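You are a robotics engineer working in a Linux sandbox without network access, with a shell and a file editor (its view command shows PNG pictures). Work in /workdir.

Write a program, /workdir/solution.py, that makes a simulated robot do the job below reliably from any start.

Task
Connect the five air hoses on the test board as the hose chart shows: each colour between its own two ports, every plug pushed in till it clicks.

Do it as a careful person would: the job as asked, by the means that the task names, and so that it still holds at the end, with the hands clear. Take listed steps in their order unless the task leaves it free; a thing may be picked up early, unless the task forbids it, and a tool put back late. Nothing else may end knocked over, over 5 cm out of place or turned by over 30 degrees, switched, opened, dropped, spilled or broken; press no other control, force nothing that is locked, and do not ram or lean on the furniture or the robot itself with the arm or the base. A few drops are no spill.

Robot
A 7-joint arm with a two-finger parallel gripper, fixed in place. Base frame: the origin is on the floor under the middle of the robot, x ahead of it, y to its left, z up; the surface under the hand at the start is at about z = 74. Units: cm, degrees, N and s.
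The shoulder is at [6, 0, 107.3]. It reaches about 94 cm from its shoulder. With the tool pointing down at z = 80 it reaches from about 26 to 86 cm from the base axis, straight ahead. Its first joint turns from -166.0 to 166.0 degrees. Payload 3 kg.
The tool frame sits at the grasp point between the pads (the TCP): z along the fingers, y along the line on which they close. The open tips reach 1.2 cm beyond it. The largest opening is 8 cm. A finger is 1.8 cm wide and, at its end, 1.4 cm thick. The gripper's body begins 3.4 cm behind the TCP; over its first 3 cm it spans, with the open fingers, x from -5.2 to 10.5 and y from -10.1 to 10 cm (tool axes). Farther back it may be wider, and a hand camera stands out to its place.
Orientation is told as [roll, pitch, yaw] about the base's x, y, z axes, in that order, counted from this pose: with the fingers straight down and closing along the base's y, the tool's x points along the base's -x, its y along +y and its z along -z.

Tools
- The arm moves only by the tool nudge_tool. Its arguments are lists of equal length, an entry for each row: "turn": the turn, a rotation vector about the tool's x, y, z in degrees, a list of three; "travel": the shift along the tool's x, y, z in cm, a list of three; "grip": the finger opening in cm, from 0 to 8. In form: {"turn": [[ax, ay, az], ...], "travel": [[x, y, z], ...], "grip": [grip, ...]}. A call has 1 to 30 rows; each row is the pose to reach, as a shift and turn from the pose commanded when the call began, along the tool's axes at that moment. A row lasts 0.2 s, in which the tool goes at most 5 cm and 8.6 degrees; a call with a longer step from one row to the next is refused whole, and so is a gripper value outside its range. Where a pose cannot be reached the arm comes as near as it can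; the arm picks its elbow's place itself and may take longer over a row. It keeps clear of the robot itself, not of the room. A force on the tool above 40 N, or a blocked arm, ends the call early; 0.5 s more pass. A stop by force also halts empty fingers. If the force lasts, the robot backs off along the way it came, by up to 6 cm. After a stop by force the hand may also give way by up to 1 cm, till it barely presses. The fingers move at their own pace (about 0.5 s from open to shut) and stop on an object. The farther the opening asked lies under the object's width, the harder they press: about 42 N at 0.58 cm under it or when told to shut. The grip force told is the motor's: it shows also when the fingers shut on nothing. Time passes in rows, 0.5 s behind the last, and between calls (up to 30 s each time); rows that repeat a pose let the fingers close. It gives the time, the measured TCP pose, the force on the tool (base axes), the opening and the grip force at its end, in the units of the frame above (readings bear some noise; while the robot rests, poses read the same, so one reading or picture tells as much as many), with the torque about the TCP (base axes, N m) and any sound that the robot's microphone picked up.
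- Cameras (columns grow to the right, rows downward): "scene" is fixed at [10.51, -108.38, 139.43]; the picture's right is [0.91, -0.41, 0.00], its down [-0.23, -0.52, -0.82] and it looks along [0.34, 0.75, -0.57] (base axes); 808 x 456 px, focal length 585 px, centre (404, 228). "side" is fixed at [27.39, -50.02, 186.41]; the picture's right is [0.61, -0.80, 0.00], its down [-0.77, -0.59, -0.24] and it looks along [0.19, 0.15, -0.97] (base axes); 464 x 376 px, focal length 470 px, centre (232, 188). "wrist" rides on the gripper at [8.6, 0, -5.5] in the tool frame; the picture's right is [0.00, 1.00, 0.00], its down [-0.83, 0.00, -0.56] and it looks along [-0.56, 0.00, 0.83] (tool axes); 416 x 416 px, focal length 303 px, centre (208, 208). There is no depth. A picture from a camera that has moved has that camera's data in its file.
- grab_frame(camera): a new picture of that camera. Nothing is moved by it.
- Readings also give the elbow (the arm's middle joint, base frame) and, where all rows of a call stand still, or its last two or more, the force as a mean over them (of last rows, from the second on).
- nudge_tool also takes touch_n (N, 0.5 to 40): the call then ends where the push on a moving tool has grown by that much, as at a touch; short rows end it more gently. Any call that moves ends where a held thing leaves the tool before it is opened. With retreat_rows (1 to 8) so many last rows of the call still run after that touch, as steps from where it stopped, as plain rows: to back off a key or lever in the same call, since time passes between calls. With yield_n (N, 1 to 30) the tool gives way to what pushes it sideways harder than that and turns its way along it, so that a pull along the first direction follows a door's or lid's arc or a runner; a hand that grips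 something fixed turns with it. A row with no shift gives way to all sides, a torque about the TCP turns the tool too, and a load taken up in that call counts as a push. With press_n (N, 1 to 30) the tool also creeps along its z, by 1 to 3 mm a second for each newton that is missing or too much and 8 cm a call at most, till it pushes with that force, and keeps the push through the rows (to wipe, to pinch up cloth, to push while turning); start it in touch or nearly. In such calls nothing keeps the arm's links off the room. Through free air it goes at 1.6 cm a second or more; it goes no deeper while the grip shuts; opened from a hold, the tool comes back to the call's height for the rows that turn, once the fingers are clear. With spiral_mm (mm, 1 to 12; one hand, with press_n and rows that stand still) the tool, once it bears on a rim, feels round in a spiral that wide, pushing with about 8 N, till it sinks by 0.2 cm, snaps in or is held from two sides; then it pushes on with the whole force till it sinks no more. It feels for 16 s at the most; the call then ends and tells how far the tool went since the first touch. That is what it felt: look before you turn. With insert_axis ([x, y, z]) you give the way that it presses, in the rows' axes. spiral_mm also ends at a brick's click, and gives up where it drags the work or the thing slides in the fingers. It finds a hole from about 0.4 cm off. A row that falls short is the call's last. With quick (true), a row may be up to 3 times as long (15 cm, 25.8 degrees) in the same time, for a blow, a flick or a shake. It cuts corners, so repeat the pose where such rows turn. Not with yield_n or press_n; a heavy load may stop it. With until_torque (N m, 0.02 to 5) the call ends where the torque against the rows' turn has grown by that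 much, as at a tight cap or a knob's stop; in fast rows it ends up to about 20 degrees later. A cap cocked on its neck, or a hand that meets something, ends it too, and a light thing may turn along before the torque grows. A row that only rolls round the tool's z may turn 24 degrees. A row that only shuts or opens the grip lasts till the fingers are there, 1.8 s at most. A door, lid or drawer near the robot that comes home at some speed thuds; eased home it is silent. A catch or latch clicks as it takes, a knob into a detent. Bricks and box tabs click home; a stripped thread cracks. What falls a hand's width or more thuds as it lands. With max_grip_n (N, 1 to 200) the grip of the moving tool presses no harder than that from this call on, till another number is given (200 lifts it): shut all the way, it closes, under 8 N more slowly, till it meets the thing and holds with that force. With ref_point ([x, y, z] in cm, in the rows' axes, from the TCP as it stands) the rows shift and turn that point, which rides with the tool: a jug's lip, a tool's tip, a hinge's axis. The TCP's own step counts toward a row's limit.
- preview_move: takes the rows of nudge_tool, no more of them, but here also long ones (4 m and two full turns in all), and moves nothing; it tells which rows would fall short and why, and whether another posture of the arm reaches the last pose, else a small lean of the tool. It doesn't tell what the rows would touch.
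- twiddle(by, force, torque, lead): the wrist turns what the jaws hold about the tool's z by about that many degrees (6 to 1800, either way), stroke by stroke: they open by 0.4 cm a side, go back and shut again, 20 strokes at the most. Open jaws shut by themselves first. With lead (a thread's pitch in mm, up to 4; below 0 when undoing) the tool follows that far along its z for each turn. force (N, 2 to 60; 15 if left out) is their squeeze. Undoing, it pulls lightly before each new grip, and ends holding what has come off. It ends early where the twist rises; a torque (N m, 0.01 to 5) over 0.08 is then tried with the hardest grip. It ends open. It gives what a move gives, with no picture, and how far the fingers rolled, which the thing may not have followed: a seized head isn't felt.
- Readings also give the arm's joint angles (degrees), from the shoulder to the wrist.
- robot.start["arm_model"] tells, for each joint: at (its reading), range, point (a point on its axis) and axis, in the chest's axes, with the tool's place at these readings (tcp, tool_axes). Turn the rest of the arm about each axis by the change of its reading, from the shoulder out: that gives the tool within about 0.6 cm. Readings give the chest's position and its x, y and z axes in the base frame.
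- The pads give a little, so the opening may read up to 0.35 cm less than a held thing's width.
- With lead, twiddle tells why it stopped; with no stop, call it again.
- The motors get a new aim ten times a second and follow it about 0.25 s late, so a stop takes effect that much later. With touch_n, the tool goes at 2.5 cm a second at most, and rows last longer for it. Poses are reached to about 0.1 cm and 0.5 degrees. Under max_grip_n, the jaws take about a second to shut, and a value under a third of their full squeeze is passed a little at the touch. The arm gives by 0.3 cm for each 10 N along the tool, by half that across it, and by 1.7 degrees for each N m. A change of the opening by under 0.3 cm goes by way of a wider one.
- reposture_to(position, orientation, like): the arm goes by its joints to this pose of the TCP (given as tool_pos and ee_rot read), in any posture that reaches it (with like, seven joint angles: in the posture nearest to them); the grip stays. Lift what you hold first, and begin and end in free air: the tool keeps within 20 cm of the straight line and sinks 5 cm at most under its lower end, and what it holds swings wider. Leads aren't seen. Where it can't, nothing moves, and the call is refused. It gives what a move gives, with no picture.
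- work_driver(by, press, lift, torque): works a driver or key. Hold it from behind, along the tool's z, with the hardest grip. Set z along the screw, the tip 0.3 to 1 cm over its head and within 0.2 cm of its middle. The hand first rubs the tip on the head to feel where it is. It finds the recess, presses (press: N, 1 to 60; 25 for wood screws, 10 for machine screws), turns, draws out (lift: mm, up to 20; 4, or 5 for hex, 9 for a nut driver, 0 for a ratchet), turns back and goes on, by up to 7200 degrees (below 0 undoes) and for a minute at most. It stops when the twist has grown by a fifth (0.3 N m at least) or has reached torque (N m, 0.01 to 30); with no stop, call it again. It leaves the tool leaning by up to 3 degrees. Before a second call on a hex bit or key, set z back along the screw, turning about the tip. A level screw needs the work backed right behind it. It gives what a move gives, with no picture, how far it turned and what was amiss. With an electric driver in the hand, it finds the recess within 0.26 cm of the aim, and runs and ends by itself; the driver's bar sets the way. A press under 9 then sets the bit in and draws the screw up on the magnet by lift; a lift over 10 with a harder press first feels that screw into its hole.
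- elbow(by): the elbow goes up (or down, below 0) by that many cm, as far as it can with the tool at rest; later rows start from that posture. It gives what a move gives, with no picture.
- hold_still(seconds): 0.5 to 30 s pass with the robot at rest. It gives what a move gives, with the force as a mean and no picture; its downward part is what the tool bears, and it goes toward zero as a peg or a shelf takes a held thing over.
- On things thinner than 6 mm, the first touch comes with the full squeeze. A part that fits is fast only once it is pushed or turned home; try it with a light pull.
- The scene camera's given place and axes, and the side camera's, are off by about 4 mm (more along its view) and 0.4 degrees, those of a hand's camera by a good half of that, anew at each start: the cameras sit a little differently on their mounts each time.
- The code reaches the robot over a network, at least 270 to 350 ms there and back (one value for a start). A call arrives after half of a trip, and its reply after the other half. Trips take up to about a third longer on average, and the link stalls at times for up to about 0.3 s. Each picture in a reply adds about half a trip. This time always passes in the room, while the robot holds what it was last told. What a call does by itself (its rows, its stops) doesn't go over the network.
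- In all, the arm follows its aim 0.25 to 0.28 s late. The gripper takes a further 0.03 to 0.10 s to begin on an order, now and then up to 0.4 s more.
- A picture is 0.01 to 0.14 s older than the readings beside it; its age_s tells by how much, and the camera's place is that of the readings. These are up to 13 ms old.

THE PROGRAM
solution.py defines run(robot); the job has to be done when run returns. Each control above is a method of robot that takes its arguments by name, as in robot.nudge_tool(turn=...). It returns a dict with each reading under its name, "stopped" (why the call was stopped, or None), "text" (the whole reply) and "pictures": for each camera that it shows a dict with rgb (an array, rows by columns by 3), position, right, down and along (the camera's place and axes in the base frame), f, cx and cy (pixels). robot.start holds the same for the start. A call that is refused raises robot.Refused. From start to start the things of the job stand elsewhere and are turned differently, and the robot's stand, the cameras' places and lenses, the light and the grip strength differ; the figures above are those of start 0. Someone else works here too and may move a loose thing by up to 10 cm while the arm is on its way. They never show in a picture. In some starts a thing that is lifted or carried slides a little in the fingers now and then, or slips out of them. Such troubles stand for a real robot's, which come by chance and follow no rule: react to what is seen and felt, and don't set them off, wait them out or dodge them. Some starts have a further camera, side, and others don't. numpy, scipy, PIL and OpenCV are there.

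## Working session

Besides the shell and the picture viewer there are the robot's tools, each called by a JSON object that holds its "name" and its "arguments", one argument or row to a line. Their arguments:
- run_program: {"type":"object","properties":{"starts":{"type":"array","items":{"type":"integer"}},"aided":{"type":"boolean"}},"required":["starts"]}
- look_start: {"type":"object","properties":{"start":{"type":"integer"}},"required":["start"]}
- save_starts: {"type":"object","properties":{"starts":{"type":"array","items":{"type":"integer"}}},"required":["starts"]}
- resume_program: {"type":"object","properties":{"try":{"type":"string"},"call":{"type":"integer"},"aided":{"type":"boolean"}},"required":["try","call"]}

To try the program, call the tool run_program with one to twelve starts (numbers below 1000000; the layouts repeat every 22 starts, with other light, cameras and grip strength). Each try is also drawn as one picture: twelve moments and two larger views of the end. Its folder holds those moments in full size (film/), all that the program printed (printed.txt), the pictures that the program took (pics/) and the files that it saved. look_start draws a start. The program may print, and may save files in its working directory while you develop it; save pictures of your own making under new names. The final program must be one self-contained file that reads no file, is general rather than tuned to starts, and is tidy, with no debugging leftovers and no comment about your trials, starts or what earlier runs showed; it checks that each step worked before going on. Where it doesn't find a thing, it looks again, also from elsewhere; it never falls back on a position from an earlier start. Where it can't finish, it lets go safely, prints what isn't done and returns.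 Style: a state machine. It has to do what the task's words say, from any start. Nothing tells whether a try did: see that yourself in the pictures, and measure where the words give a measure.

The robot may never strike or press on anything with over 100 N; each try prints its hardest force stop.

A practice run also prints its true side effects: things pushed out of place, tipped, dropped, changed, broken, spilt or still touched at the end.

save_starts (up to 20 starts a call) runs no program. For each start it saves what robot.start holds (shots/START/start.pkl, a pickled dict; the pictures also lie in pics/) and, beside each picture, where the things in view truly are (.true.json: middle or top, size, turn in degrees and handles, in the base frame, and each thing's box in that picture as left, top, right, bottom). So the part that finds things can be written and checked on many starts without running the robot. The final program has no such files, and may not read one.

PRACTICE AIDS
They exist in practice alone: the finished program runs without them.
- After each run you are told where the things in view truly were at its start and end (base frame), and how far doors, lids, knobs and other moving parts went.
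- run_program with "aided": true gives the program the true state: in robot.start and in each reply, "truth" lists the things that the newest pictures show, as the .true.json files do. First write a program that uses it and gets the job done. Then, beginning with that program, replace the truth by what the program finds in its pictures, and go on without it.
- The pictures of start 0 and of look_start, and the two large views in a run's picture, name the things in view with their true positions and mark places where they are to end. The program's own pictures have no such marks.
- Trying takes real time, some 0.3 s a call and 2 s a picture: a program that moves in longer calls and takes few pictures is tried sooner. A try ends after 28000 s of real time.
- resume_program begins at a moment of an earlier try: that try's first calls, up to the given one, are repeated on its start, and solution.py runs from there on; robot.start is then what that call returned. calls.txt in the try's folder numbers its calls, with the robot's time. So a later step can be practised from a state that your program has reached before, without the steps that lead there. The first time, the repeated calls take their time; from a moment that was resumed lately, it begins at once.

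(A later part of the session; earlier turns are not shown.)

```bash
cd /workdir/dev; sed -n 1,420p p7_job.py
```

```text
# -------------------------------------------------------- the state machine

ALL_SPOTS = ((6, -30), (24, -28), (20, 4), (27, 34), (9, 36))
SETTLING = 18.0  # seconds till a hanging hose has stopped swinging
FAR_SPOTS = ((-6, 40), (-6, 12), (-6, -18), (-4, -44), (16, -46), (36, -36), (34, 42))


def log(*words, **more):
    pass


class Job:
    """Each state is a method that acts, checks the result and returns the next state."""

    MAX_SETBACKS = 7  # for one port
    MAX_SHIFTS = 4

    def __init__(self, robot):
        self.arm = Arm(robot)
        self.room = Room()
        self.planner = Planner(self.arm, self.room)
        self.white = None  # the plate's colour, once the board is found
        self.step = None
        self.setbacks = Counter()  # by step
        self.shifts = Counter()  # by step
        self.misses = []  # where grasps have failed
        self.bystanders = {}  # by port, the plugs that lay about before a hose was plugged in there
        self.pops = 0  # of those heard, how many have been looked into
        self.in_the_way = None  # the step of a hose that has to be moved off another's plug
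        self.approach = None
        self.rests = []  # not empty while a hose is only being moved to a better place
        self.onward = []  # the way on from the grasp
        self.held = None  # the grasp, while the fingers hold something
        self.seat = Seat()

    def run(self):
        state = self.find_board
        while state is not None:
            log("==", state.__name__, self.arm.reply["time"], self.step and self.step.port)
            try:
                state = state()
            except Setback as setback:
                print("%s: %s" % (self.step.port if self.step else "board", setback))
                log("SETBACK", setback, scene=True)
                self.setbacks[self.step] += 1
                state = self.put_aside if self.holding and state != self.put_aside else self.withdraw

    # ---- moving and looking

    @property
    def seated(self):
        return self.room.standing

    @property
    def holding(self):
        return self.held is not None and (0.08 if self.held.plug.lead else 0.25) < self.arm.width < 2

    def go(self, path, speed, **options):
        """Moves along a path; what the fingers hold has to stay in them."""
        self.arm.go(path, speed, **options)
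        if self.held and not self.holding:
            raise Setback("the hose left the fingers")

    def set_down(self, path):
        """Follows a way down to the table, feeling at its end, and notes where the plug lies."""
        self.go(path[:-2], 2.2, rest=1)
        self.arm.follow(path[-2:], 0.5, rest=1, touch_n=4)
        frame, lead = self.arm.aim @ self.held.grip.inverse(), self.held.plug.lead
        ends = [(lead, 0), (lead - HOSE_LENGTH - 2 * FERRULE, 180)]
        for along, turn in ends[:1 if self.planner.tethered(self.step) else 2]:
            place = at_height(frame.apply([along, 0, 0]), LYING_HEIGHT)
            yaw = wrap(bearing(frame.axes[:, 0]) + turn)
            self.planner.loose.append(Plug(self.step.colour, place, yaw, 0, match=0.8))

    def swing_to(self, postures):
        """Takes the arm through free space to the first of some postures that it can get to."""
        arm, planner = self.arm, self.planner
        for goal in postures[:6]:
            for _ in range(2):
                ends = planner.tool_poses(np.array([arm.joints, goal]))
                lowest = min(end.place[2] for end in ends) - 4
                route = next(planner.routes(goal, lowest), None)
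                if route is None:
                    break
                log("  swing", arm.joints.round(), np.round(route), arm.reply["time"])
                if all(map(arm.reposture, route)):
                    return True
        return False

    def travel(self, path, postures=None):
        """Brings the hand through free space to a path's start, ready to follow the path."""
        arm, planner, way = self.arm, self.planner, line(self.arm.aim, path[0])
        if (postures is None and planner.room_from_here(path) > 2 * ENOUGH_ROOM
                and self.room.clearance(way[::2], 8.0, self.room.travel_heights) > 0):
            if arm.follow(way, 3.0 if self.held else 4.2):
                return True
            if arm.reply["stopped"]:
                raise Setback("the arm stopped short: %s" % arm.reply["stopped"])
        return self.swing_to(postures or planner.postures_for(path))

    def look_at(self, target, eye, turn=-105):
        """A picture of a target, with the hand turned so that the arm can hold it."""
        outward = bearing(np.subtract(target, self.planner.shoulder))
        for more in (0, -30, 30, -60, 60, -100, 100):
            pose = looking_pose(eye, target, outward + turn + more)
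            if (self.room.clearance([pose], 8.0, self.room.travel_heights) > 0
                    and self.planner.postures_for([pose]) and self.travel([pose])):
                self.arm.rows([pose], 8.0)
                return [self.arm.look()]
        return []

    def look_down(self, spots, target=None):
        """Pictures from over spots, as far as the arm reaches, of those spots or of one target."""
        shoulder, views = self.planner.shoulder, []
        for spot in spots:
            away = spot - shoulder[:2]
            eye = shoulder[:2] + unit(away) * np.clip(np.linalg.norm(away), 36, 64)
            views += self.look_at((*spot, 0) if target is None else target, (*eye, 47))
        return views

    def sight(self, view=None):
        return Sighting(view or self.arm.look(), self.white, self.arm.width)

    def survey(self, spots):
        """Looks at some spots, beginning with the nearer end of their row."""
        first, last = (np.linalg.norm(self.arm.aim.place[:2] - spots[k]) for k in (0, -1))
        self.take_in(self.look_down(spots if first < last else spots[::-1]))

    def take_in(self, views):
        """Brings the maps and the list of loose plugs up to date."""
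        sightings = [Sighting(view, self.white, 8.0) for view in views]
        if not sightings:
            raise Setback("found no place to look from")
        self.room.take_in(sightings)
        for sighting in sightings:
            self.room.blank_out(sighting)
        self.room.note_hoses(sightings)
        found = [settled(plug) for colour in HOSE_COLOURS
                 for plug in find_plugs(sightings, colour, lambda place: place[2] < 9)]
        found = [next((old for old in self.planner.loose if old.exact and old.is_at(plug)), plug)
                 for plug in found]
        log("  loose", ["%s %s %d %d %.2f" % (p.colour[0], p.place.round(1), p.yaw, p.pitch, p.match) for p in found])
        self.planner.loose = found + [
            plug for plug in self.planner.loose if not stencil_weights(plug, sightings)
            and all(np.linalg.norm(plug.place - other.place) > 1.5 for other in found)]

    def locate(self, rough, sightings):
        """A plug or a piece of hose as close sightings show it; only the last counts if it moved."""
        self.room.note_hoses(sightings[-1:])
        if rough.lead:
            found = [self.room.hose_near(rough) if rough.lying_hose else rough]
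        else:
            found = [nearest_plug(rough, sightings, 0.85) if len(sightings) > 1 else None,
                     nearest_plug(rough, sightings[-1:], 0.75)]
        if not any(found):
            raise Setback("the %s is no longer there" % rough)
        plug = replace(found[0], exact=True) if found[0] else found[1]
        self.planner.loose = [plug if other is rough else other for other in self.planner.loose]
        return plug

    def measure_grip(self):
        """Looks where the plug sits between the fingers."""
        if not 0.9 < self.arm.width < 1.7:
            raise Setback("the fingers do not hold the plug's body")
        view = replace(self.arm.look(), camera=self.held.grip @ CAMERA_IN_TOOL @ self.arm.mount)
        along, tail = plug_in_fingers(view, colour_maps(view, self.white)[self.step.colour])
        log("  held", along and round(along, 2), tail and round(tail, 2), self.arm.width, truth=("held", self.arm.pose @ self.held.grip.inverse(), self.step.colour))
        if along is None or along < -0.5:
            raise Setback("the plug sits badly in the fingers")
        self.seat.along = along
        if self.arm.width < 1.3 and self.seat.tip == 0:  # it has rolled onto its flats, and outward
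            self.seat.tip = -0.12
        if tail is not None:
            self.seat.tail = (self.seat.tail + np.clip(0.8 * tail, -0.9, 0.5)) / 2

    # ---- choosing

    def todo(self):
        """The steps that are still to be done, without those of hoses that have been given up."""
        given_up = {step.colour for step in STEPS if self.setbacks[step] >= self.MAX_SETBACKS}
        return [step for step in STEPS
                if step.port not in self.seated and step.colour not in given_up]

    def hangs_from_partner(self, plug):
        """Whether a loose plug can be the other end of the hose that stands in the partner port."""
        anchor = PORTS[self.step.partner]
        return not any(map(plug.is_at, self.bystanders.get(self.step.partner, ()))) and all(
            np.linalg.norm(piece.place - anchor) < HOSE_LENGTH + 3 - piece.lead
            for piece in [plug] + self.room.trace(plug) if piece.lead < 12)

    def candidates(self):
        """The loose plugs that would do for the present step."""
        step = self.step
        plugs = [plug for plug in self.planner.loose
                 if plug.colour == step.colour and plug.match > 0.75]
        if self.planner.tethered(step):
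            def strain(plug):
                away = (plug.place - PORTS[step.partner])[:2]
                return (abs(np.linalg.norm(away) - TRAIL_LENGTH) / 8 + 5 * (1 - plug.match)
                        + abs(wrap(plug.yaw - bearing(away))) / 45 + len(self.room.trace(plug)) / 6)

            return sorted(filter(self.hangs_from_partner, plugs), key=strain)[:1]
        if len(plugs) > 2 and self.setbacks[step] < 2:
            # Of two like hoses, first take the one that lies where loose ends will land.
            sides = [plug.place[1] - 17 * plug.axis[1] for plug in plugs]
            return [plug for plug, side in zip(plugs, sides) if side > max(sides) - 15]
        return plugs

    def searches(self):
        """Rows of spots at which to look for the plug: where it should be, then everywhere."""
        plugs = self.candidates()
        if plugs:
            ends = [max(plugs, key=lambda plug: side * plug.place[1]).place[:2] for side in (1, -1)]
            yield [ends[0] + [-5, 0], (ends[0] + ends[1]) / 2 + [5, 0], ends[1] + [-5, 0]][
                :2 if len(plugs) == 1 else 3]
        yield ALL_SPOTS
        yield FAR_SPOTS

    def misses_at(self, plug):
        return sum(np.linalg.norm(plug.place - miss) < 2 for miss in self.misses)

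    def plan_to_fetch(self, plugs):
        """The best approach to one of some plugs that lets the hand push it into its port."""
        plans = [self.planner.fetch(self.step, plug) for plug in plugs if self.misses_at(plug) < 2]
        return min(filter(None, plans), default=None,
                   key=lambda plan: plan.cost + 8 * self.misses_at(plan.grasp.plug))

    def plan_to_shift(self, plugs, rests):
        """The best approach to a plug or its hose from which it can be laid in a better place."""
        planner = self.planner
        pieces = plugs + [piece for plug in plugs if not planner.tethered(self.step)
                          for piece in self.room.trace(plug)[:12 if len(plugs) > 1 else None]]
        grasps = [grasp for piece in pieces if self.misses_at(piece) < 3
                  for grasp in planner.grasps_to_shift(piece)[:6]]
        for grasp in grasps:
            grasp.cost += 8 * self.misses_at(grasp.plug)
        grasps.sort(key=lambda grasp: grasp.cost)
        return planner.approach(grasps, lambda grasp: planner.ways_off(self.step, grasp, rests))

    def hose_across(self, grasp):
        """The step of another hose that a grasp would catch too and that can be moved, or None."""
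        if grasp.pinches and self.planner.tethered(self.step) and self.step is self.todo()[0]:
            near = self.room.around(grasp.plug.place, 3.0)
            for step in self.todo():
                if (step.colour != self.step.colour and (self.room.hoses[step.colour] & near).any()
                        and self.shifts[step] < self.MAX_SHIFTS):
                    return step
        return None

    def choose_grasp(self, plug):
        """A grasp of a plug under the hand, and a way on, that the arm can follow as it stands."""
        planner, options = self.planner, []
        grasps = planner.grasps_to_shift(plug) if self.rests else planner.grasps_for(self.step, plug)
        for grasp in grasps[:10]:
            if self.arm.aim.distance_to(grasp.hover)[1] > 40 or any(
                    cost < grasp.cost - 9 for cost, _, _ in options):
                continue
            ways = (planner.ways_off(self.step, grasp, self.rests) if self.rests
                    else planner.ways_on(self.step, grasp))
            for rank, way in zip(range(8), ways):
                room = planner.room_from_here(line(grasp.hover, grasp.pose) + way)
                if room > ENOUGH_ROOM / 2:
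                    options.append((grasp.cost + rank - min(room, 10), grasp, way))
                if room > 10:
                    break
        if not options:
            raise Setback("cannot get at the %s" % plug)
        return min(options, key=lambda option: option[0])[1:]

    # ---- states

    def find_board(self):
        """Finds the board roughly in the fixed camera, then exactly with the hand's."""
        arm = self.arm
        arm.set_board(Pose(np.zeros(3), np.eye(3)))
        arm.set_board(sight_board(arm.look("scene"))[0])
        self.room.tall = self.room.within(26, 64, -68, 68)
        self.room.set_standing([])
        arm.follow(self.planner.way_out())
        views = (self.look_at((0, 0, 5), (-2, -2, 37), -165)
                 + self.look_at((0, 8, 5), (-1, 10, 24), -115)
                 + self.look_at((0, -6, 5), (6, -12, 24), -70))
        close, views = len(views), views + self.look_down(ALL_SPOTS)
        board, mount, agreeing = calibrate(views) if views else (None, None, 0)
        log("  calibration", len(views), agreeing, board.place.round(2), mount.place.round(2))
        if agreeing < 15:
            raise Setback("did not find the board's ports")
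        arm.set_board(arm.board @ board)
        arm.mount = mount
        views = [replace(view, camera=board.inverse() @ view.camera @ mount) for view in views]
        self.white = plate_white(views)
        self.take_in(views[close:])
        return self.next_step

    def next_step(self):
        """Picks the next plug to be pushed in, or goes on to check the board."""
        if self.white is None:
            return self.find_board if self.setbacks[None] < 3 else self.finish
        if self.todo() and self.arm.pops == self.pops:
            self.step, self.in_the_way = self.in_the_way or self.todo()[0], None
            return self.find_plug
        self.step, self.pops = None, self.arm.pops
        return self.check_board if self.setbacks[None] < self.MAX_SETBACKS else self.finish

    def find_plug(self):
        """Looks for the plug to be taken next and plans how to get at it."""
        due = self.step is self.todo()[0]  # otherwise its hose is only in the way
        for spots in self.searches():
            self.survey(spots)
            plugs = self.candidates()
            self.approach, self.rests = self.plan_to_fetch(plugs if due else []), []
            if plugs and self.shifts[self.step] < self.MAX_SHIFTS and (
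                    not self.approach or self.approach.grasp.pinches):
                rests = self.planner.rests(self.step)
                shift = self.plan_to_shift(plugs, rests)
                if shift and not (self.approach and shift.grasp.pinches):
                    self.approach, self.rests = shift, rests
            log("  plan", [str(plug) for plug in plugs], self.approach and (str(self.approach.grasp.plug), round(self.approach.cost, 1), self.approach.grasp.cost), [str(rest) for rest in self.rests[:1]])
            if self.approach:
                return self.inspect
            if not due:
                self.shifts[self.step] = self.MAX_SHIFTS
                return self.next_step
        return self.find_hose

    def find_hose(self):
        """Plans to move a plug that the hand cannot get at by taking its hose in the air."""
        step, planner = self.step, self.planner
        if planner.tethered(step) and self.shifts[step] < self.MAX_SHIFTS + 2:
            port = PORTS[step.partner]
            outward = bearing(port - planner.shoulder) + 25 * self.setbacks[step]
            views = self.look_down([(port + 15 * heading(outward + turn))[:2]
                                    for turn in (-135, -45, 45, 135)], port)
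            if len(views) > 1:
                self.rests = planner.rests(step)
                pieces = follow_hose(step, [Sighting(view, self.white, 8.0) for view in views])
                log("  arch", [(p.lead, p.place.round(1).tolist(), round(p.yaw), round(p.pitch)) for p in pieces])
                self.approach = self.plan_to_shift(pieces, self.rests)
                if self.approach:
                    return self.inspect
        self.setbacks[step] += 1
        raise Setback("found no %s plug that the hand can get at" % step.colour)

    def inspect(self):
        """Comes down over the plug and measures it from close by, from two sides."""
        approach, plug, sightings = self.approach, self.approach.grasp.plug, []
        self.misses.append(plug.place)
        if not self.travel(approach.legs[0], [approach.joints]):
            raise Setback("found no way for the arm")
        for leg in approach.legs:
            self.go(leg, 3.5, opening=5.0, rest=2)
            sightings.append(self.sight())
        for _ in range(3):
            plug = self.locate(plug, sightings)
            log("  close", plug.place.round(2), round(plug.yaw, 1), round(plug.pitch, 1), round(plug.match, 2), plug.lead, plug.exact, truth=("plug", plug_pose(plug.place, plug.yaw, plug.pitch), plug.colour))
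            approach.grasp, self.onward = self.choose_grasp(plug)
            if plug.exact or self.arm.aim.distance_to(approach.grasp.hover)[0] < 1.0:
                break
            self.go([approach.grasp.hover], 2.0, rest=3)
            sightings = [self.sight()]
        log("  grasp", approach.grasp.cost, approach.grasp.sink, approach.grasp.roll, np.degrees(np.arccos(approach.grasp.grip.axes[0, 2])).round(), approach.grasp.grip.place, approach.grasp.grip.axes[:, 1].round(1), approach.grasp.opening)
        self.in_the_way = self.hose_across(approach.grasp)
        if self.in_the_way:
            log("  in the way", self.in_the_way.colour)
            self.misses.pop()
            return self.withdraw
        return self.take

    def take(self):
        """Closes the fingers on the plug, or on the hose."""
        arm, grasp = self.arm, self.approach.grasp
        near = grasp.pose.shifted((grasp.hover.place - grasp.pose.place) * 0.4)
        goal = grasp.pose.shifted(-0.12 * UP * grasp.plug.lying_hose)
        self.go(line(arm.aim, grasp.hover, near), 2.0, opening=grasp.opening, rest=2)
        arm.follow([goal], 0.45, rest=1, touch_n=6)
        log("  down", round(arm.pose.distance_to(goal)[0], 2), arm.force.round(1))
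        if arm.pose.distance_to(goal)[0] > 0.3:
            raise Setback("the fingers met something on their way to the %s" % grasp.plug)
        if arm.force[2] > 1.2:  # the fingertips must not scrape the table
            arm.rows([arm.pose.shifted(0.08 * UP)] * 2)
        arm.set_opening(0.0)
        self.held = replace(grasp, sink=0.0, grip=grasp.frame.inverse()
                            @ grasp.pose.shifted(UP * grasp.sink / 2))
        self.seat = Seat(0.0, 0.0, -0.25) if grasp.plug.pitch > 8 else Seat(0.0, 0.1, 0.05)
        log("  width", arm.width, arm.reply["grip_force"])
        if not self.holding:
            raise Setback("the fingers missed the %s" % grasp.plug)
        if not self.rests:
            self.measure_grip()
        return self.carry

    def carry(self):
        """Lifts the plug and brings it over its port, or on toward a better place."""
        step, planner = self.step, self.planner
        if self.rests and planner.tethered(step):
            self.set_down(self.onward)
        else:
            self.go(self.onward[:-1], 2.5, rest=2)
        self.misses.pop()
        planner.loose = [plug for plug in planner.loose if plug is not self.held.plug]
        if self.rests:
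            self.shifts[step] += 1
            return self.withdraw if planner.tethered(step) else self.put_aside
        if not planner.tethered(step):
            lay = planner.way_to_lay(step, self.seat.grip(self.held.grip))
            if lay is None or not self.travel(lay[0]):
                raise Setback("found no way to the port")
            path, rest = lay
            log("  lay", rest, rest.yaw)
            self.arm.wait(SETTLING)
            self.go(path[:-1], 2.2, rest=2)
            self.bystanders[step.port] = planner.loose
            planner.loose = planner.loose + [replace(rest, match=1.0)]
        return self.push

    def put_aside(self):
        """Lays the held hose on the table: back if it is plugged in, else where it can be fetched."""
        step, planner, here = self.step, self.planner, self.arm.aim
        if planner.tethered(step):
            gone = np.argmin([here.distance_to(pose)[0] for pose in self.onward[:-1]])
```

```bash
cd /workdir/dev; sed -n 420,520p p7_job.py; cat p6_plan.py
```

```text
            gone = np.argmin([here.distance_to(pose)[0] for pose in self.onward[:-1]])
            if gone > 1:
                self.set_down(self.onward[gone::-1])
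            return self.withdraw
        ways = planner.ways_to_lie(step, self.held, self.rests or planner.rests(step))
        self.go(planner.way_up(CARRY_HEIGHT), 2.5)
        path = next(filter(planner.postures_for, ways), None)
        if not (path and self.travel(path)):
            path = planner.way_to_table()
        if path is None:
            raise Setback("found no place to put the hose down")
        self.arm.wait(SETTLING)
        self.set_down(path)
        return self.withdraw

    def push(self):
        """Pushes the plug in till it clicks; each miss tells something about its seat."""
        arm, seat, top = self.arm, self.seat, PORTS[self.step.port]
        lean = bearing((arm.aim @ self.held.grip.inverse()).axes[:, 2])
        tips, tilts, tilt = cycle((0.45, -0.9, 0.45)), cycle((-0.5, 0.5, 0.0)), 0.0
        for _ in range(7):
            self.measure_grip()
            grip = self.planner.grip_at_port(
                self.step, self.held.grip, replace(seat, tail=seat.tail + tilt), lean)
            self.go([plug_pose(top + UP * HOVER, lean, 90) @ grip], 1.0, rest=2)
            down = (-UP @ arm.aim.axes).tolist()
            arm.rows([arm.aim] * 3, press_n=16, spiral_mm=4, insert_axis=down)
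            at = (arm.pose @ grip.inverse()).place - top
            aside, across = at @ heading(lean), at @ heading(lean + 90)
            log("  pushed", at.round(2), "aside %.2f tip %.2f tail %.2f" % (aside, seat.tip, seat.tail + tilt), arm.heard("snap"), arm.force.round(1), arm.reply["time"])
            if arm.heard("snap"):
                return self.let_go
            if at[2] > TIP - 0.25:  # the tip stayed on the rim
                seat.tip += next(tips)
            elif at[2] < SEATED_HEIGHT + 0.08 or np.hypot(aside, 2.6 * across) > 0.62:  # it slid off
                seat.tip += 0.45 * np.sign(aside)
            else:  # it found the hole, but the plug is tilted
                arm.rows([arm.aim] * 8, press_n=21, insert_axis=down)
                log("  again", ((arm.pose @ grip.inverse()).place - top).round(2), arm.heard("snap"), arm.force.round(1), arm.reply["time"])
                if arm.heard("snap"):
                    return self.let_go
                seat.tip -= aside
                tilt = next(tilts) if abs(aside) < 0.2 else 0.0
            self.go([arm.aim.shifted(UP * (HOVER + 1.2 - at[2]))], 1.0, rest=2)
            if abs(seat.tip) > 1.5:
                break
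        raise Setback("the plug did not go in")

    def let_go(self):
        """Opens the fingers, draws back and looks whether the plug stands in its port."""
        arm, step = self.arm, self.step
        arm.set_opening(NARROW + 0.3)
        self.held = None
        self.room.set_standing(self.seated + [step.port])
        path = self.planner.way_out()
        arm.follow(path[:5], 2.0, rest=1)
        arm.set_opening(5.0)
        plug = standing_plug(step, [self.sight()])
        log("  stands", (plug.place - PORTS[step.port]).round(2), round(plug.match, 2), truth=("plug", plug_pose(plug.place, 0, 90), plug.colour))
        self.go(path[4:] or path, 3.0)
        log("  out", scene=True)
        return self.next_step if plug.match > 0.6 else self.check_board

    def withdraw(self):
        """Lets go and brings the hand up into free space."""
        self.arm.set_opening(max(WIDE, min(self.arm.opening, 5.0)))
        self.held = None
        for _ in range(2):
            if self.arm.follow(self.planner.way_out(), 2.5):
                break
        log("  out", scene=True)
        return self.next_step

    def check_board(self):
        """Looks whether every plug that was pushed in still stands in its port."""
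        doubtful = [step for step in STEPS if step.port in self.seated]
        for eyes in (((20, -18, 42), (20, 22, 42)), ((0, -34, 40), (2, 38, 40))):
            if doubtful:
                sightings = [self.sight(view) for eye in eyes
                             for view in self.look_at((0, 0.2 * eye[1], 6), eye, -60)]
                plugs = [max((standing_plug(step, [sighting]) for sighting in sightings),
                             key=lambda plug: plug.match) for step in doubtful]
                log("  check", [(step.port, round(plug.place[2] - PORTS[step.port][2], 2), round(plug.match, 2)) for step, plug in zip(doubtful, plugs)])
                doubtful = [step for step, plug in zip(doubtful, plugs) if plug.match < 0.6]
        for step in doubtful:
            print("%s: the plug is not in its port" % step.port)
            self.setbacks[step] += 1
            self.room.set_standing([port for port in self.seated if port != step.port])
        return self.next_step if self.todo() else self.finish

    def finish(self):
        """Tells how far the job got."""
        missing = [step.port for step in STEPS if step.port not in self.seated]
        print("Not done: no plug in " + ", ".join(missing) if missing
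              else "All five hoses are connected.")
        return None


def run(robot):
    Job(robot).run()
# ----------------------------------------------------------------- planning

TRAVEL_HEIGHT = 36.0
CARRY_HEIGHT = 43.0  # a hose hangs clear of the board from here
HOVER = TIP + 0.5  # a held plug's middle over its port, before the push
TRAIL_LENGTH = 26.5  # from a port to where the loose end of its hose comes to rest
MAST = np.array([-16.0, 16.0])  # in the base frame: the pole on the robot's stand
WIDE, NARROW = 3.2, 2.3  # openings around a plug
ENOUGH_ROOM, AMPLE_ROOM = 4.0, 14.0  # degrees that each joint keeps from its ends
GRIPS_TO_PUSH = [grip_pose(46, 0.75), grip_pose(42), grip_pose(38, 0.75), grip_pose(46),
                 grip_pose(50), grip_pose(55)]
GRIPS_TO_SHIFT = [grip_pose(45), grip_pose(60), grip_pose(75, 0.9), grip_pose(90, 0.75, 0.0),
                  grip_pose(105, 0.9, 0.0), grip_pose(90, 0.75, 0.0, 180)]
GRIPS_ON_HOSE = [grip_pose(90, 1.1, 0.0, skew + turn)
                 for skew in (0, -28, 28, -52, 52) for turn in (0, 180)]


def sweep(keys, grip):
    """The tool's way while a held plug goes through keys of x, y, z, yaw, pitch and roll."""
    keys = np.array(keys, float)
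    path = [plug_pose(keys[0, :3], *keys[0, 3:]) @ grip]
    for start, end in zip(keys, keys[1:]):
        change = end - start
        count = int(max(np.linalg.norm(change[:3]) / 1.5, np.linalg.norm(change[3:]) / 4)) + 1
        for key in start + np.outer(np.arange(1, count + 1) / count, change):
            path.append(plug_pose(key[:3], *key[3:]) @ grip)
    return path


@dataclass
class Grasp:
    """A way to hold a plug."""
    plug: Plug
    roll: float
    grip: Pose
    opening: float
    sink: float = 0.0  # how far the hand may press a raised plug down before the fingers shut
    pinches: bool = False  # whether the fingers would catch another hose too
    cost: float = 0.0

    @property
    def key(self):
        return [*self.plug.place, self.plug.yaw, self.plug.pitch, self.roll]

    @property
    def frame(self):
        return plug_pose(self.plug.place, *self.key[3:])

    @property
    def pose(self):
        return (self.frame @ self.grip).shifted(-self.sink * UP)

    @property
    def hover(self):
        """Where the hand takes its last look: straight back from the plug, or straight up."""
        back = self.frame.axes[:, 2] if self.plug.pitch < 45 else -self.pose.axes[:, 2]
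        return self.pose.shifted(5.5 * back)


@dataclass
class Approach:
    """The way down to a grasp, as legs that each end in a look, and the posture at its top."""
    grasp: Grasp
    legs: list
    joints: np.ndarray
    cost: float


class ArmPlanner:
    """Finds postures in which the arm can follow the hand, and ways between postures."""

    def __init__(self, arm, room):
        self.arm, self.room, self.kinematics = arm, room, arm.kinematics

    @property
    def shoulder(self):
        return self.arm.board.inverse().apply(self.kinematics.shoulder)

    def arm_room(self, joints):
        """For rows of postures, the arm's clearance, scaled like a joint's room."""
        bulges = self.kinematics.bulges(joints)
        from_base = np.linalg.norm((bulges[:, 4:] - self.kinematics.shoulder)[..., :2], axis=-1)
        from_mast = np.minimum(bulges[:, :2, 0].mean(1) - MAST[0] - 7,
                               np.linalg.norm(bulges[:, 2:, :2] - MAST, axis=-1).min(1) - 12)
        from_room = self.room.arm_clearance(self.arm.board.inverse().apply(bulges))
        return ENOUGH_ROOM + 3 * np.minimum.reduce([from_room, from_base.min(1) - 17, from_mast])

    def postures(self, pose):
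        """Rows of postures that reach a pose with room to spare."""
        joints = self.kinematics.postures(self.arm.board @ pose)
        if not len(joints) or np.linalg.norm((pose.place - self.shoulder)[:2]) < 24:
            return joints[:0]
        return joints[np.minimum(self.kinematics.margin(joints), self.arm_room(joints)) > ENOUGH_ROOM]

    def follow_up(self, path, joints):
        """For rows of starting postures: the least room along a path, and where each ends."""
        history, room = self.kinematics.track(joints, [self.arm.board @ pose for pose in path])
        clear = self.arm_room(history.reshape(-1, 7)).reshape(len(path), -1).min(0)
        return np.minimum(room, clear), history[-1]

    def effort(self, joints):
        """How awkward rows of postures are, and how far from the present one."""
        return (0.04 * abs(joints[:, 2]) + 0.03 * abs(joints[:, 4])
                + 0.012 * abs(joints - self.arm.joints).sum(1))

    def postures_for(self, path):
        """Postures at a path's start from which the arm can follow it, best first."""
        joints = self.postures(path[-1])
        if not len(joints):
            return []
        room, starts = self.follow_up(path[::-1], joints)
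        order = np.argsort(self.effort(starts) - np.minimum(room, 22))
        return [starts[k] for k in order if room[k] > ENOUGH_ROOM]

    def room_from_here(self, path):
        return self.follow_up(line(self.arm.aim, path[0]) + path, self.arm.joints[None])[0][0]

    def tool_poses(self, joints):
        places, axes, _, _ = self.kinematics.chain(joints)
        to_board = self.arm.board.inverse()
        return [to_board @ Pose(*pose) for pose in zip(places, axes)]

    def swing_is_free(self, joints, lowest):
        """Whether the hand stays over everything, fingers downward, through rows of postures."""
        path = self.tool_poses(joints)
        places, heights = np.array([pose.place for pose in path]), self.room.travel_heights
        rooms = np.array([self.arm_room(joints) - ENOUGH_ROOM + 2,
                          np.linalg.norm((places - self.shoulder)[:, :2], axis=1) - 24])
        return (places[:, 2].min() > lowest and max(pose.axes[2, 2] for pose in path) < 0.1
                and (rooms.min(1) >= np.minimum(rooms[:, 0], 0)).all()
                and self.room.clearance(path, 8.0, heights)
                >= min(self.room.clearance(path[:1], 8.0, heights), 0))

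    def short_swings(self, start, end):
        """Postures that cut a swing into parts in which the tool goes fairly straight."""
        places = self.kinematics.chain(np.linspace(start, end, 15))[0]
        bow = np.linalg.norm(places - np.linspace(places[0], places[-1], 15), axis=1).max()
        if bow < 18 and places[:, 2].min() > min(places[0, 2], places[-1, 2]) - 4:
            return [end]
        middle = (start + end) / 2
        return self.short_swings(start, middle) + self.short_swings(middle, end)

    def routes(self, goal, lowest):
        """Free ways from the present posture to another, as lists of postures."""
        start = self.arm.joints
        detours = np.random.default_rng(0).normal(size=(250, 7)) * [20, 20, 20, 25, 20, 25, 5]
        detours = np.vstack([np.zeros(7), detours[np.argsort(np.linalg.norm(detours, axis=1))]])
        for detour in detours:
            via = (start + goal) / 2 + detour
            joints = np.vstack([np.linspace(start, via, 14), np.linspace(via, goal, 14)])
            if self.kinematics.margin(via) > 2 and self.swing_is_free(joints, lowest):
                yield (self.short_swings(start, via) + self.short_swings(via, goal)
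                       if detour.any() else self.short_swings(start, goal))


class Planner(ArmPlanner):
    """Works out ways for the hand that touch nothing and that the arm can follow."""

    def __init__(self, arm, room):
        super().__init__(arm, room)
        self.loose = []  # the loose plugs as last seen

    def grasps(self, plug, grips):
        """The ways to grasp a plug in which the hand touches nothing else, best first."""
        plugs, hoses = self.room.clutter(plug, self.loose)
        heights = np.maximum(self.room.heights, plugs)
        raised = 0.0 if plug.lead else min(plug.place[2] - resting_height(plug), 0.8)
        found = []
        for roll in (0,) if plug.lying_hose else (0, -12, 12, -25, 25, -45, 45):
            for rank, grip in enumerate(grips):
                skewed = abs(grip.axes[1, 1]) < 0.8
                options = []
                for opening, sink in product((WIDE + 1.5, WIDE + 0.7) if skewed else (WIDE, NARROW),
                                             (raised, 0.0) if raised > 0.25 else (0.0,)):
                    grasp = Grasp(plug, roll, grip, opening, sink)
                    if (self.room.clearance([grasp.pose], opening, heights) < 0.08 or
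                            self.room.clearance(line(grasp.pose, grasp.hover), opening, heights) < 0):
                        continue
                    tips = np.vstack([grasp.pose.apply(finger_points(gap))
                                      for gap in (1.5, 2.5, opening + 0.3)])
                    grasp.pinches = (tips[:, 2] < self.room.at(hoses, tips)).any()
                    grasp.cost = (10 * rank / len(grips) + abs(roll) / 4 + 3 * len(options)
                                  + 20 * grasp.pinches + (6 + plug.lead / 3) * (plug.lead > 0))
                    options.append(grasp)
                found += sorted(options, key=lambda grasp: grasp.cost)[:1]
        return sorted(found, key=lambda grasp: grasp.cost)

    def tops_over(self, pose):
        """Poses in the free space over a low one, from which to come down to it."""
        away = (pose.place - self.shoulder)[:2]
        handy = self.shoulder[:2] + unit(away) * np.clip(np.linalg.norm(away), 50, 62)
        upright = Rotation.from_rotvec(0.6 * np.cross(pose.axes[:, 2], -UP)).as_matrix() @ pose.axes
        for place, axes in ((pose.place, pose.axes), (handy, upright), (handy, pose.axes)):
            for height in (26.0, TRAVEL_HEIGHT, TRAVEL_HEIGHT + 6):
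                top = Pose(at_height(place, max(height, pose.place[2])), axes)
                if self.room.clearance([top], 8.0, self.room.travel_heights) > 1.5:
< truncated lines 297-303 >
...ce, 0))
        for side, back, rise in ((6, 5, 3), (-6, 5, 3), (6, 3, 9), (-6, 3, 9), (5, 0, 9),
                                 (-5, 0, 9), (3, 3, 5), (-3, 3, 5), (0, 0, 6)):
            aside = hover.shifted(side * outward + rise * UP - back * heading(grasp.plug.yaw))
            last = line(aside, hover)
            if count < 8 and self.room.clearance(last, 8.0) > 1.0:
                for top in self.tops_over(aside):
                    first = line(top, aside)
                    if self.room.clearance(first[::2], 8.0) > 1.0:
                        count += 1
                        yield first, last

    def ways_up(self, grasp):
        """Ways to lift a free hose by a grasped plug until it hangs."""
        place, (yaw, pitch, roll) = grasp.plug.place, grasp.key[3:]
        inward = unit(at_height([8.0, 0.0] - place[:2], 0))
        back, upright = -heading(yaw), 95 - np.degrees(np.arccos(grasp.grip.axes[0, 2]))
        for drift, steepness in ((back, 1.0), (inward, 1.0), (back, 0.4), (0 * back, 0.6),
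                                 (inward, 0.2)):
            keys = [grasp.key, [*(place + UP * 4), yaw, pitch, roll]]
            for far, height, dip in ((3, 13, 15), (10, 27, 40), (15, CARRY_HEIGHT, 55)):
                keys.append([*at_height(place + far * drift, max(height, place[2] + 4)), yaw,
                             max(min(dip * steepness, upright), pitch), roll])
            path = sweep(keys, grasp.grip)
            if self.room.clearance(path[3:], 1.3) > 0.5:
                yield path

    def leans_at(self, step, grip, leans=()):
        """The leans with which the hand has room to push a plug home and to let go of it."""
        top = PORTS[step.port]
        heights = np.where(self.room.around(top, PORT_RADIUS + 0.2), 0, self.room.heights)
        for lean in leans or dict.fromkeys(step.leans + tuple(range(-100, 101, 25))):
            path = sweep([[*(top + UP * rise), lean, 90, 0] for rise in (HOVER, SEATED_HEIGHT)], grip)
            shaken = [path[-1].shifted(0.3 * heading(angle)) for angle in range(0, 360, 90)]
            if self.room.clearance(path + shaken, NARROW + 0.3, heights) > 0:
                yield lean

    def grip_at_port(self, step, aimed, seat, lean):
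        """The grip by which to set a plug on its port, as upright as hand and arm have room for."""
        for share in (1.0, 0.6, 0.3, 0.0):
            grip = replace(seat, tail=seat.tip + share * (seat.tail - seat.tip)).grip(aimed)
            seated = plug_pose(PORTS[step.port] + UP * SEATED_HEIGHT, lean, 90) @ grip
            if list(self.leans_at(step, grip, [lean])) and self.room_from_here([seated]) > 1:
                break
        return grip

    def way_round(self, step, grasp, end):
        """The way from a grasp to a key for a hose that is plugged in, round that port; or None."""
        anchor, start, end = PORTS[step.partner], np.array(grasp.key), np.array(end)
        end[3] = start[3] + wrap(end[3] - start[3])
        offsets = start[:2] - anchor[:2], end[:2] - anchor[:2]
        (first, last), (far, near) = map(bearing, offsets), map(np.linalg.norm, offsets)
        scale = 1 - grasp.plug.lead / HOSE_LENGTH
        lifted = start + [*(6 * UP - heading(first) * np.clip(far - 22 * scale, 0, 4)), 0, 3, 0]
        before = end + [*(5 * UP - heading(last) * np.clip(near - 22, 0, 4)), 0, 0, 0]
        for swing, summit in ((10, 19), (7, 20), (14, 17), (18, 15)):
            keys = [start, lifted]
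            for share, radius, height in (
                    (0.25, 18 * scale, max(summit - 4, lifted[2] - 2)), (0.55, swing * scale, summit),
                    (0.8, (swing * scale + near) / 2, summit - 1)):
                key = start + share * (end - start)
                key[:3] = at_height(anchor + min(radius, max(far, near))
                                    * heading(first + share * (last - first)), height)
                key[4] = start[4] + share ** 0.6 * (end[4] - start[4])
                keys.append(key)
            path = sweep(keys + [before, end], grasp.grip)
            if self.room.clearance(path[4:-3], 1.3) > 0.3:
                return path
        return None

    def ways_across(self, step, grasp):
        """Ways to bring the loose end of a hose, whose other end is plugged in, over its port."""
        top = PORTS[step.port]
        for lean in self.leans_at(step, grasp.grip):
            before = [*(top + 2.5 * heading(lean) + UP * (HOVER + 1.5)), lean, 90, 0]
            path = self.way_round(step, grasp, before)
            if path:
                over = [*(top + UP * (HOVER + 1.0)), lean, 90, 0]
                yield path + sweep([before, over, [*(top + UP * HOVER), lean, 90, 0]], grasp.grip)

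    def approach(self, grasps, ways_on):
        """The best approach to one of some grasps, of those after which the arm can go on."""
        best = None
        for grasp in grasps:
            if best and best.cost < grasp.cost - AMPLE_ROOM + 8:
                break
            joints = self.postures(grasp.pose)
            merit = np.full(len(joints), -np.inf)
            for rank, way in zip(range(6 if len(joints) else 0), ways_on(grasp)):
                room = np.minimum(self.follow_up(way, joints)[0], AMPLE_ROOM)
                merit = np.maximum(merit, np.where(room > ENOUGH_ROOM, room - rank, -np.inf))
                if merit.max() >= AMPLE_ROOM - rank - 1:
                    break
            joints, merit = joints[np.isfinite(merit)], merit[np.isfinite(merit)]
            for rank, legs in enumerate(self.ways_down(grasp) if len(joints) else ()):
                way = line(grasp.pose, grasp.hover) + legs[1][::-1] + legs[0][::-1]
                room, tops = self.follow_up(way, joints)
                costs = grasp.cost + rank / 2 + self.effort(tops) / 2 - np.minimum(merit, room)
                k = np.where(room > ENOUGH_ROOM, costs, np.inf).argmin()
                if room[k] > ENOUGH_ROOM and (best is None or costs[k] < best.cost):
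                    best = Approach(grasp, legs, tops[k], costs[k])
                if room[k] >= merit.max() - 2:
                    break
        return best

    def grasps_for(self, step, plug):
        """The grasps of a plug with which it can be pushed into a step's port."""
        grips = [grip for grip in GRIPS_TO_PUSH
                 if next(self.leans_at(step, grip), None) in step.leans]
        return self.grasps(plug, grips or GRIPS_TO_PUSH[:3])

    def tethered(self, step):
        return step.partner in self.room.standing

    def ways_on(self, step, grasp):
        return self.ways_across(step, grasp) if self.tethered(step) else self.ways_up(grasp)

    def fetch(self, step, plug):
        """The best approach to a plug that is to go into a step's port, or None."""
        return self.approach(self.grasps_for(step, plug)[:8],
                             lambda grasp: self.ways_on(step, grasp))

    def can_go_on(self, step, rest):
        """Whether a hose's second plug can be fetched from where it is to come to rest."""
        second = next(other for other in STEPS if other.port == step.partner)
        standing = self.room.standing
        self.room.set_standing(standing + [step.port])
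        approach = self.fetch(second, rest)
        self.room.set_standing(standing)
        return approach is not None

    def crowd(self, rest):
        """How much lies around a place where a plug is to come to rest."""
        plugs, hoses = self.room.clutter(rest, self.loose)
        heights = np.maximum(plugs, 0.25 * (hoses > 0))
        crowd = sum(heights[self.room.around(rest.place, radius)].max() for radius in (2, 3.5, 5))
        for other in self.loose:
            if other.colour != rest.colour and other.colour in self.room.hanging:
                one, two = (plug.place - np.outer(range(0, 12, 2), heading(plug.yaw))
                            for plug in (rest, other))
                crowd += 4 * ramp(np.linalg.norm(one[:, None] - two, axis=-1).min(), 8, 1)
        return crowd

    def lays(self, step, grip, trail):
        """Ways down to a port on which the hanging end of the hose lands toward a bearing."""
        top = PORTS[step.port]
        for lean in self.leans_at(step, grip):
            roll = wrap(trail + 180 - lean)
            for far, pitch in ((22, 60), (18, 60), (18, 72), (14, 72)):
                touch = top + (far + 8) * heading(trail)
                if abs(roll) > 95 or self.room.tall[self.room.around(touch, 3)].any():
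                    continue
                keys = [[*at_height(top + away * heading(trail), height), trail + 180, dip, roll]
                        for away, height, dip in (
                            (far, CARRY_HEIGHT, pitch), (far, 28, pitch), (9, 17, 80),
                            (0, top[2] + HOVER + 3, 90), (0, top[2] + HOVER, 90))]
                path = sweep(keys, grip)
                if self.room.clearance(path[:-3], 1.3) > 0.3:
                    place = top + TRAIL_LENGTH * heading(trail - 0.27 * roll)
                    yield path, Plug(step.colour, at_height(place, 0.9), trail + 0.25 * roll, 12)

    def way_to_lay(self, step, grip):
        """The way down to a port after which the hose's loose end can best be picked up.

        Returns the way and the loose plug as it should come to rest, or None.
        """
        options = []
        for rank, trail in enumerate(step.trails or (-100, -65, 50, 25)):
            for path, rest in self.lays(step, grip, trail):
                if self.postures_for(path):
                    options.append((rank + 3 * self.crowd(rest), path, rest))
                    break
        options.sort(key=lambda option: option[0])
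        for _, path, rest in options:
            if self.can_go_on(step, rest):
                return path, rest
        return options[0][1:] if options else None

    def rests(self, step):
        """Places on the table from which a plug can be fetched for a step, best first."""
        if self.tethered(step):
            anchor = PORTS[step.partner]
            yaws = (50, 35, 65, 20, 80) if anchor[1] > 3 else (-95, -80, -110, -65, -50)
            options = [(anchor + 25.5 * heading(yaw), yaw) for yaw in yaws]
        else:
            options = [((x, 40), yaw) for x, yaw in ((12, 100), (15, 95), (9, 105), (18, 90), (21, 85))]
        rests = [Plug(step.colour, at_height(place, LYING_HEIGHT), yaw, 0) for place, yaw in options]
        costs = [rank + 3 * self.crowd(rest) for rank, rest in enumerate(rests)]
        return [rests[k] for k in np.argsort(costs) if self.fetch(step, rests[k])] or rests

    def heights_around(self, step, place):
        """The heights of all things, with the loose plugs but the one at a place."""
        plugs, _ = self.room.clutter(Plug(step.colour, place, 0, 0), self.loose)
        return np.maximum(self.room.heights, plugs)

    def ways_aside(self, step, grasp, rests):
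        """Ways to bring the loose end of a hose that is plugged in to one of the rests."""
        heights, lead = self.heights_around(step, grasp.plug.place), grasp.plug.lead
        for rest in rests:
            place = rest.place + (0.5 + 0.35 * lead) * UP - 0.85 * lead * heading(rest.yaw)
            path = self.way_round(step, grasp, [*place, rest.yaw, 5 + min(lead, 10), 0])
            if path and self.room.clearance(path[-1:], WIDE, heights) > 0:
                yield path

    def ways_to_lie(self, step, grasp, rests):
        """Ways to put a hanging hose down, so that one of its plugs comes to one of the rests."""
        heights, lead = self.heights_around(step, grasp.plug.place), grasp.plug.lead
        for rest, (turn, near) in product(rests, ((0, lead), (180, HOSE_LENGTH + 2 * FERRULE - lead))):
            if near <= 22:
                keys = [[*at_height(rest.place + along * heading(rest.yaw), height),
                         rest.yaw + turn, 0, 0]
                        for along, height in ((-24, CARRY_HEIGHT), (-24, 26 - near / 3),
                                              (1 - 0.6 * near, 7), (-near, 1.2))]
                path = sweep(keys, grasp.grip)
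                if self.room.clearance(path, WIDE, heights) > 0.3:
                    yield path

    def way_to_table(self):
        """The shortest way on which the hand, turned as it is, gets down to the bare table."""
        here = self.arm.aim
        spots = sorted(product((14, 18, 22), range(-32, 37, 8)),
                       key=lambda spot: np.linalg.norm(here.place[:2] - spot))
        for spot in spots:
            over = Pose(at_height(spot, here.place[2] + 3), here.axes)
            low = over.shifted(UP * (0.5 - self.room.clearance([over], WIDE)))
            path = line(here, over, low)
            if (low.place[2] < 4 and self.room.clearance(path[2:], WIDE) > 0
                    and self.room_from_here(path) > 1):
                return path
        return None

    def ways_off(self, step, grasp, rests):
        """Ways on from a grasp that only serves to move the hose to a better place."""
        if self.tethered(step):
            return self.ways_aside(step, grasp, rests)
        ways = self.ways_to_lie(step, grasp, rests)
        return self.ways_up(grasp) if any(map(self.postures_for, ways)) else ()

    def grasps_to_shift(self, plug):
        if plug.lead and not plug.lying_hose:
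            return self.grasps(plug, [grip_pose(np.clip(steep - plug.pitch, 40, 140), 0.2, 0.0, turn)
                                      for steep in (100, 75, 125) for turn in (0, 180)])
        return self.grasps(plug, GRIPS_ON_HOSE if plug.lead else GRIPS_TO_SHIFT)

    def way_up(self, height):
        """From where the hand is up to a height, as straight as the arm can follow."""
        here = self.arm.aim
        lifted = here.shifted(UP * np.clip(height - here.place[2], 0, 8))
        ways = [line(here, lifted, Pose(at_height(top.place, max(height, here.place[2])), top.axes))
                for top in self.tops_over(lifted)] or [line(here, lifted)]
        return max(ways, key=lambda way: min(self.room_from_here(way), ENOUGH_ROOM))

    def way_out(self):
        """From between the ports back along the fingers, then up into free space."""
        here, options = self.arm.aim, []
        if here.place[2] > 24 and self.room.clearance([here], 8.0, self.room.travel_heights) > 1:
            return [here, here]
        for back, rise in ((11, 3), (8, 5), (6, 3), (4, 1), (0, 3)):
            clear = here.shifted(-back * here.axes[:, 2] + rise * UP)
            for top in self.tops_over(clear):
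                path = line(here, clear, top)
                if self.room.clearance(path[3:], NARROW + 0.3) > 0.3:
                    room = self.room_from_here(path)
                    if room > ENOUGH_ROOM:
                        return path
                    options.append((room, -len(options), path))
        return max(options)[2] if options else line(here, here.shifted(UP * 25))
```

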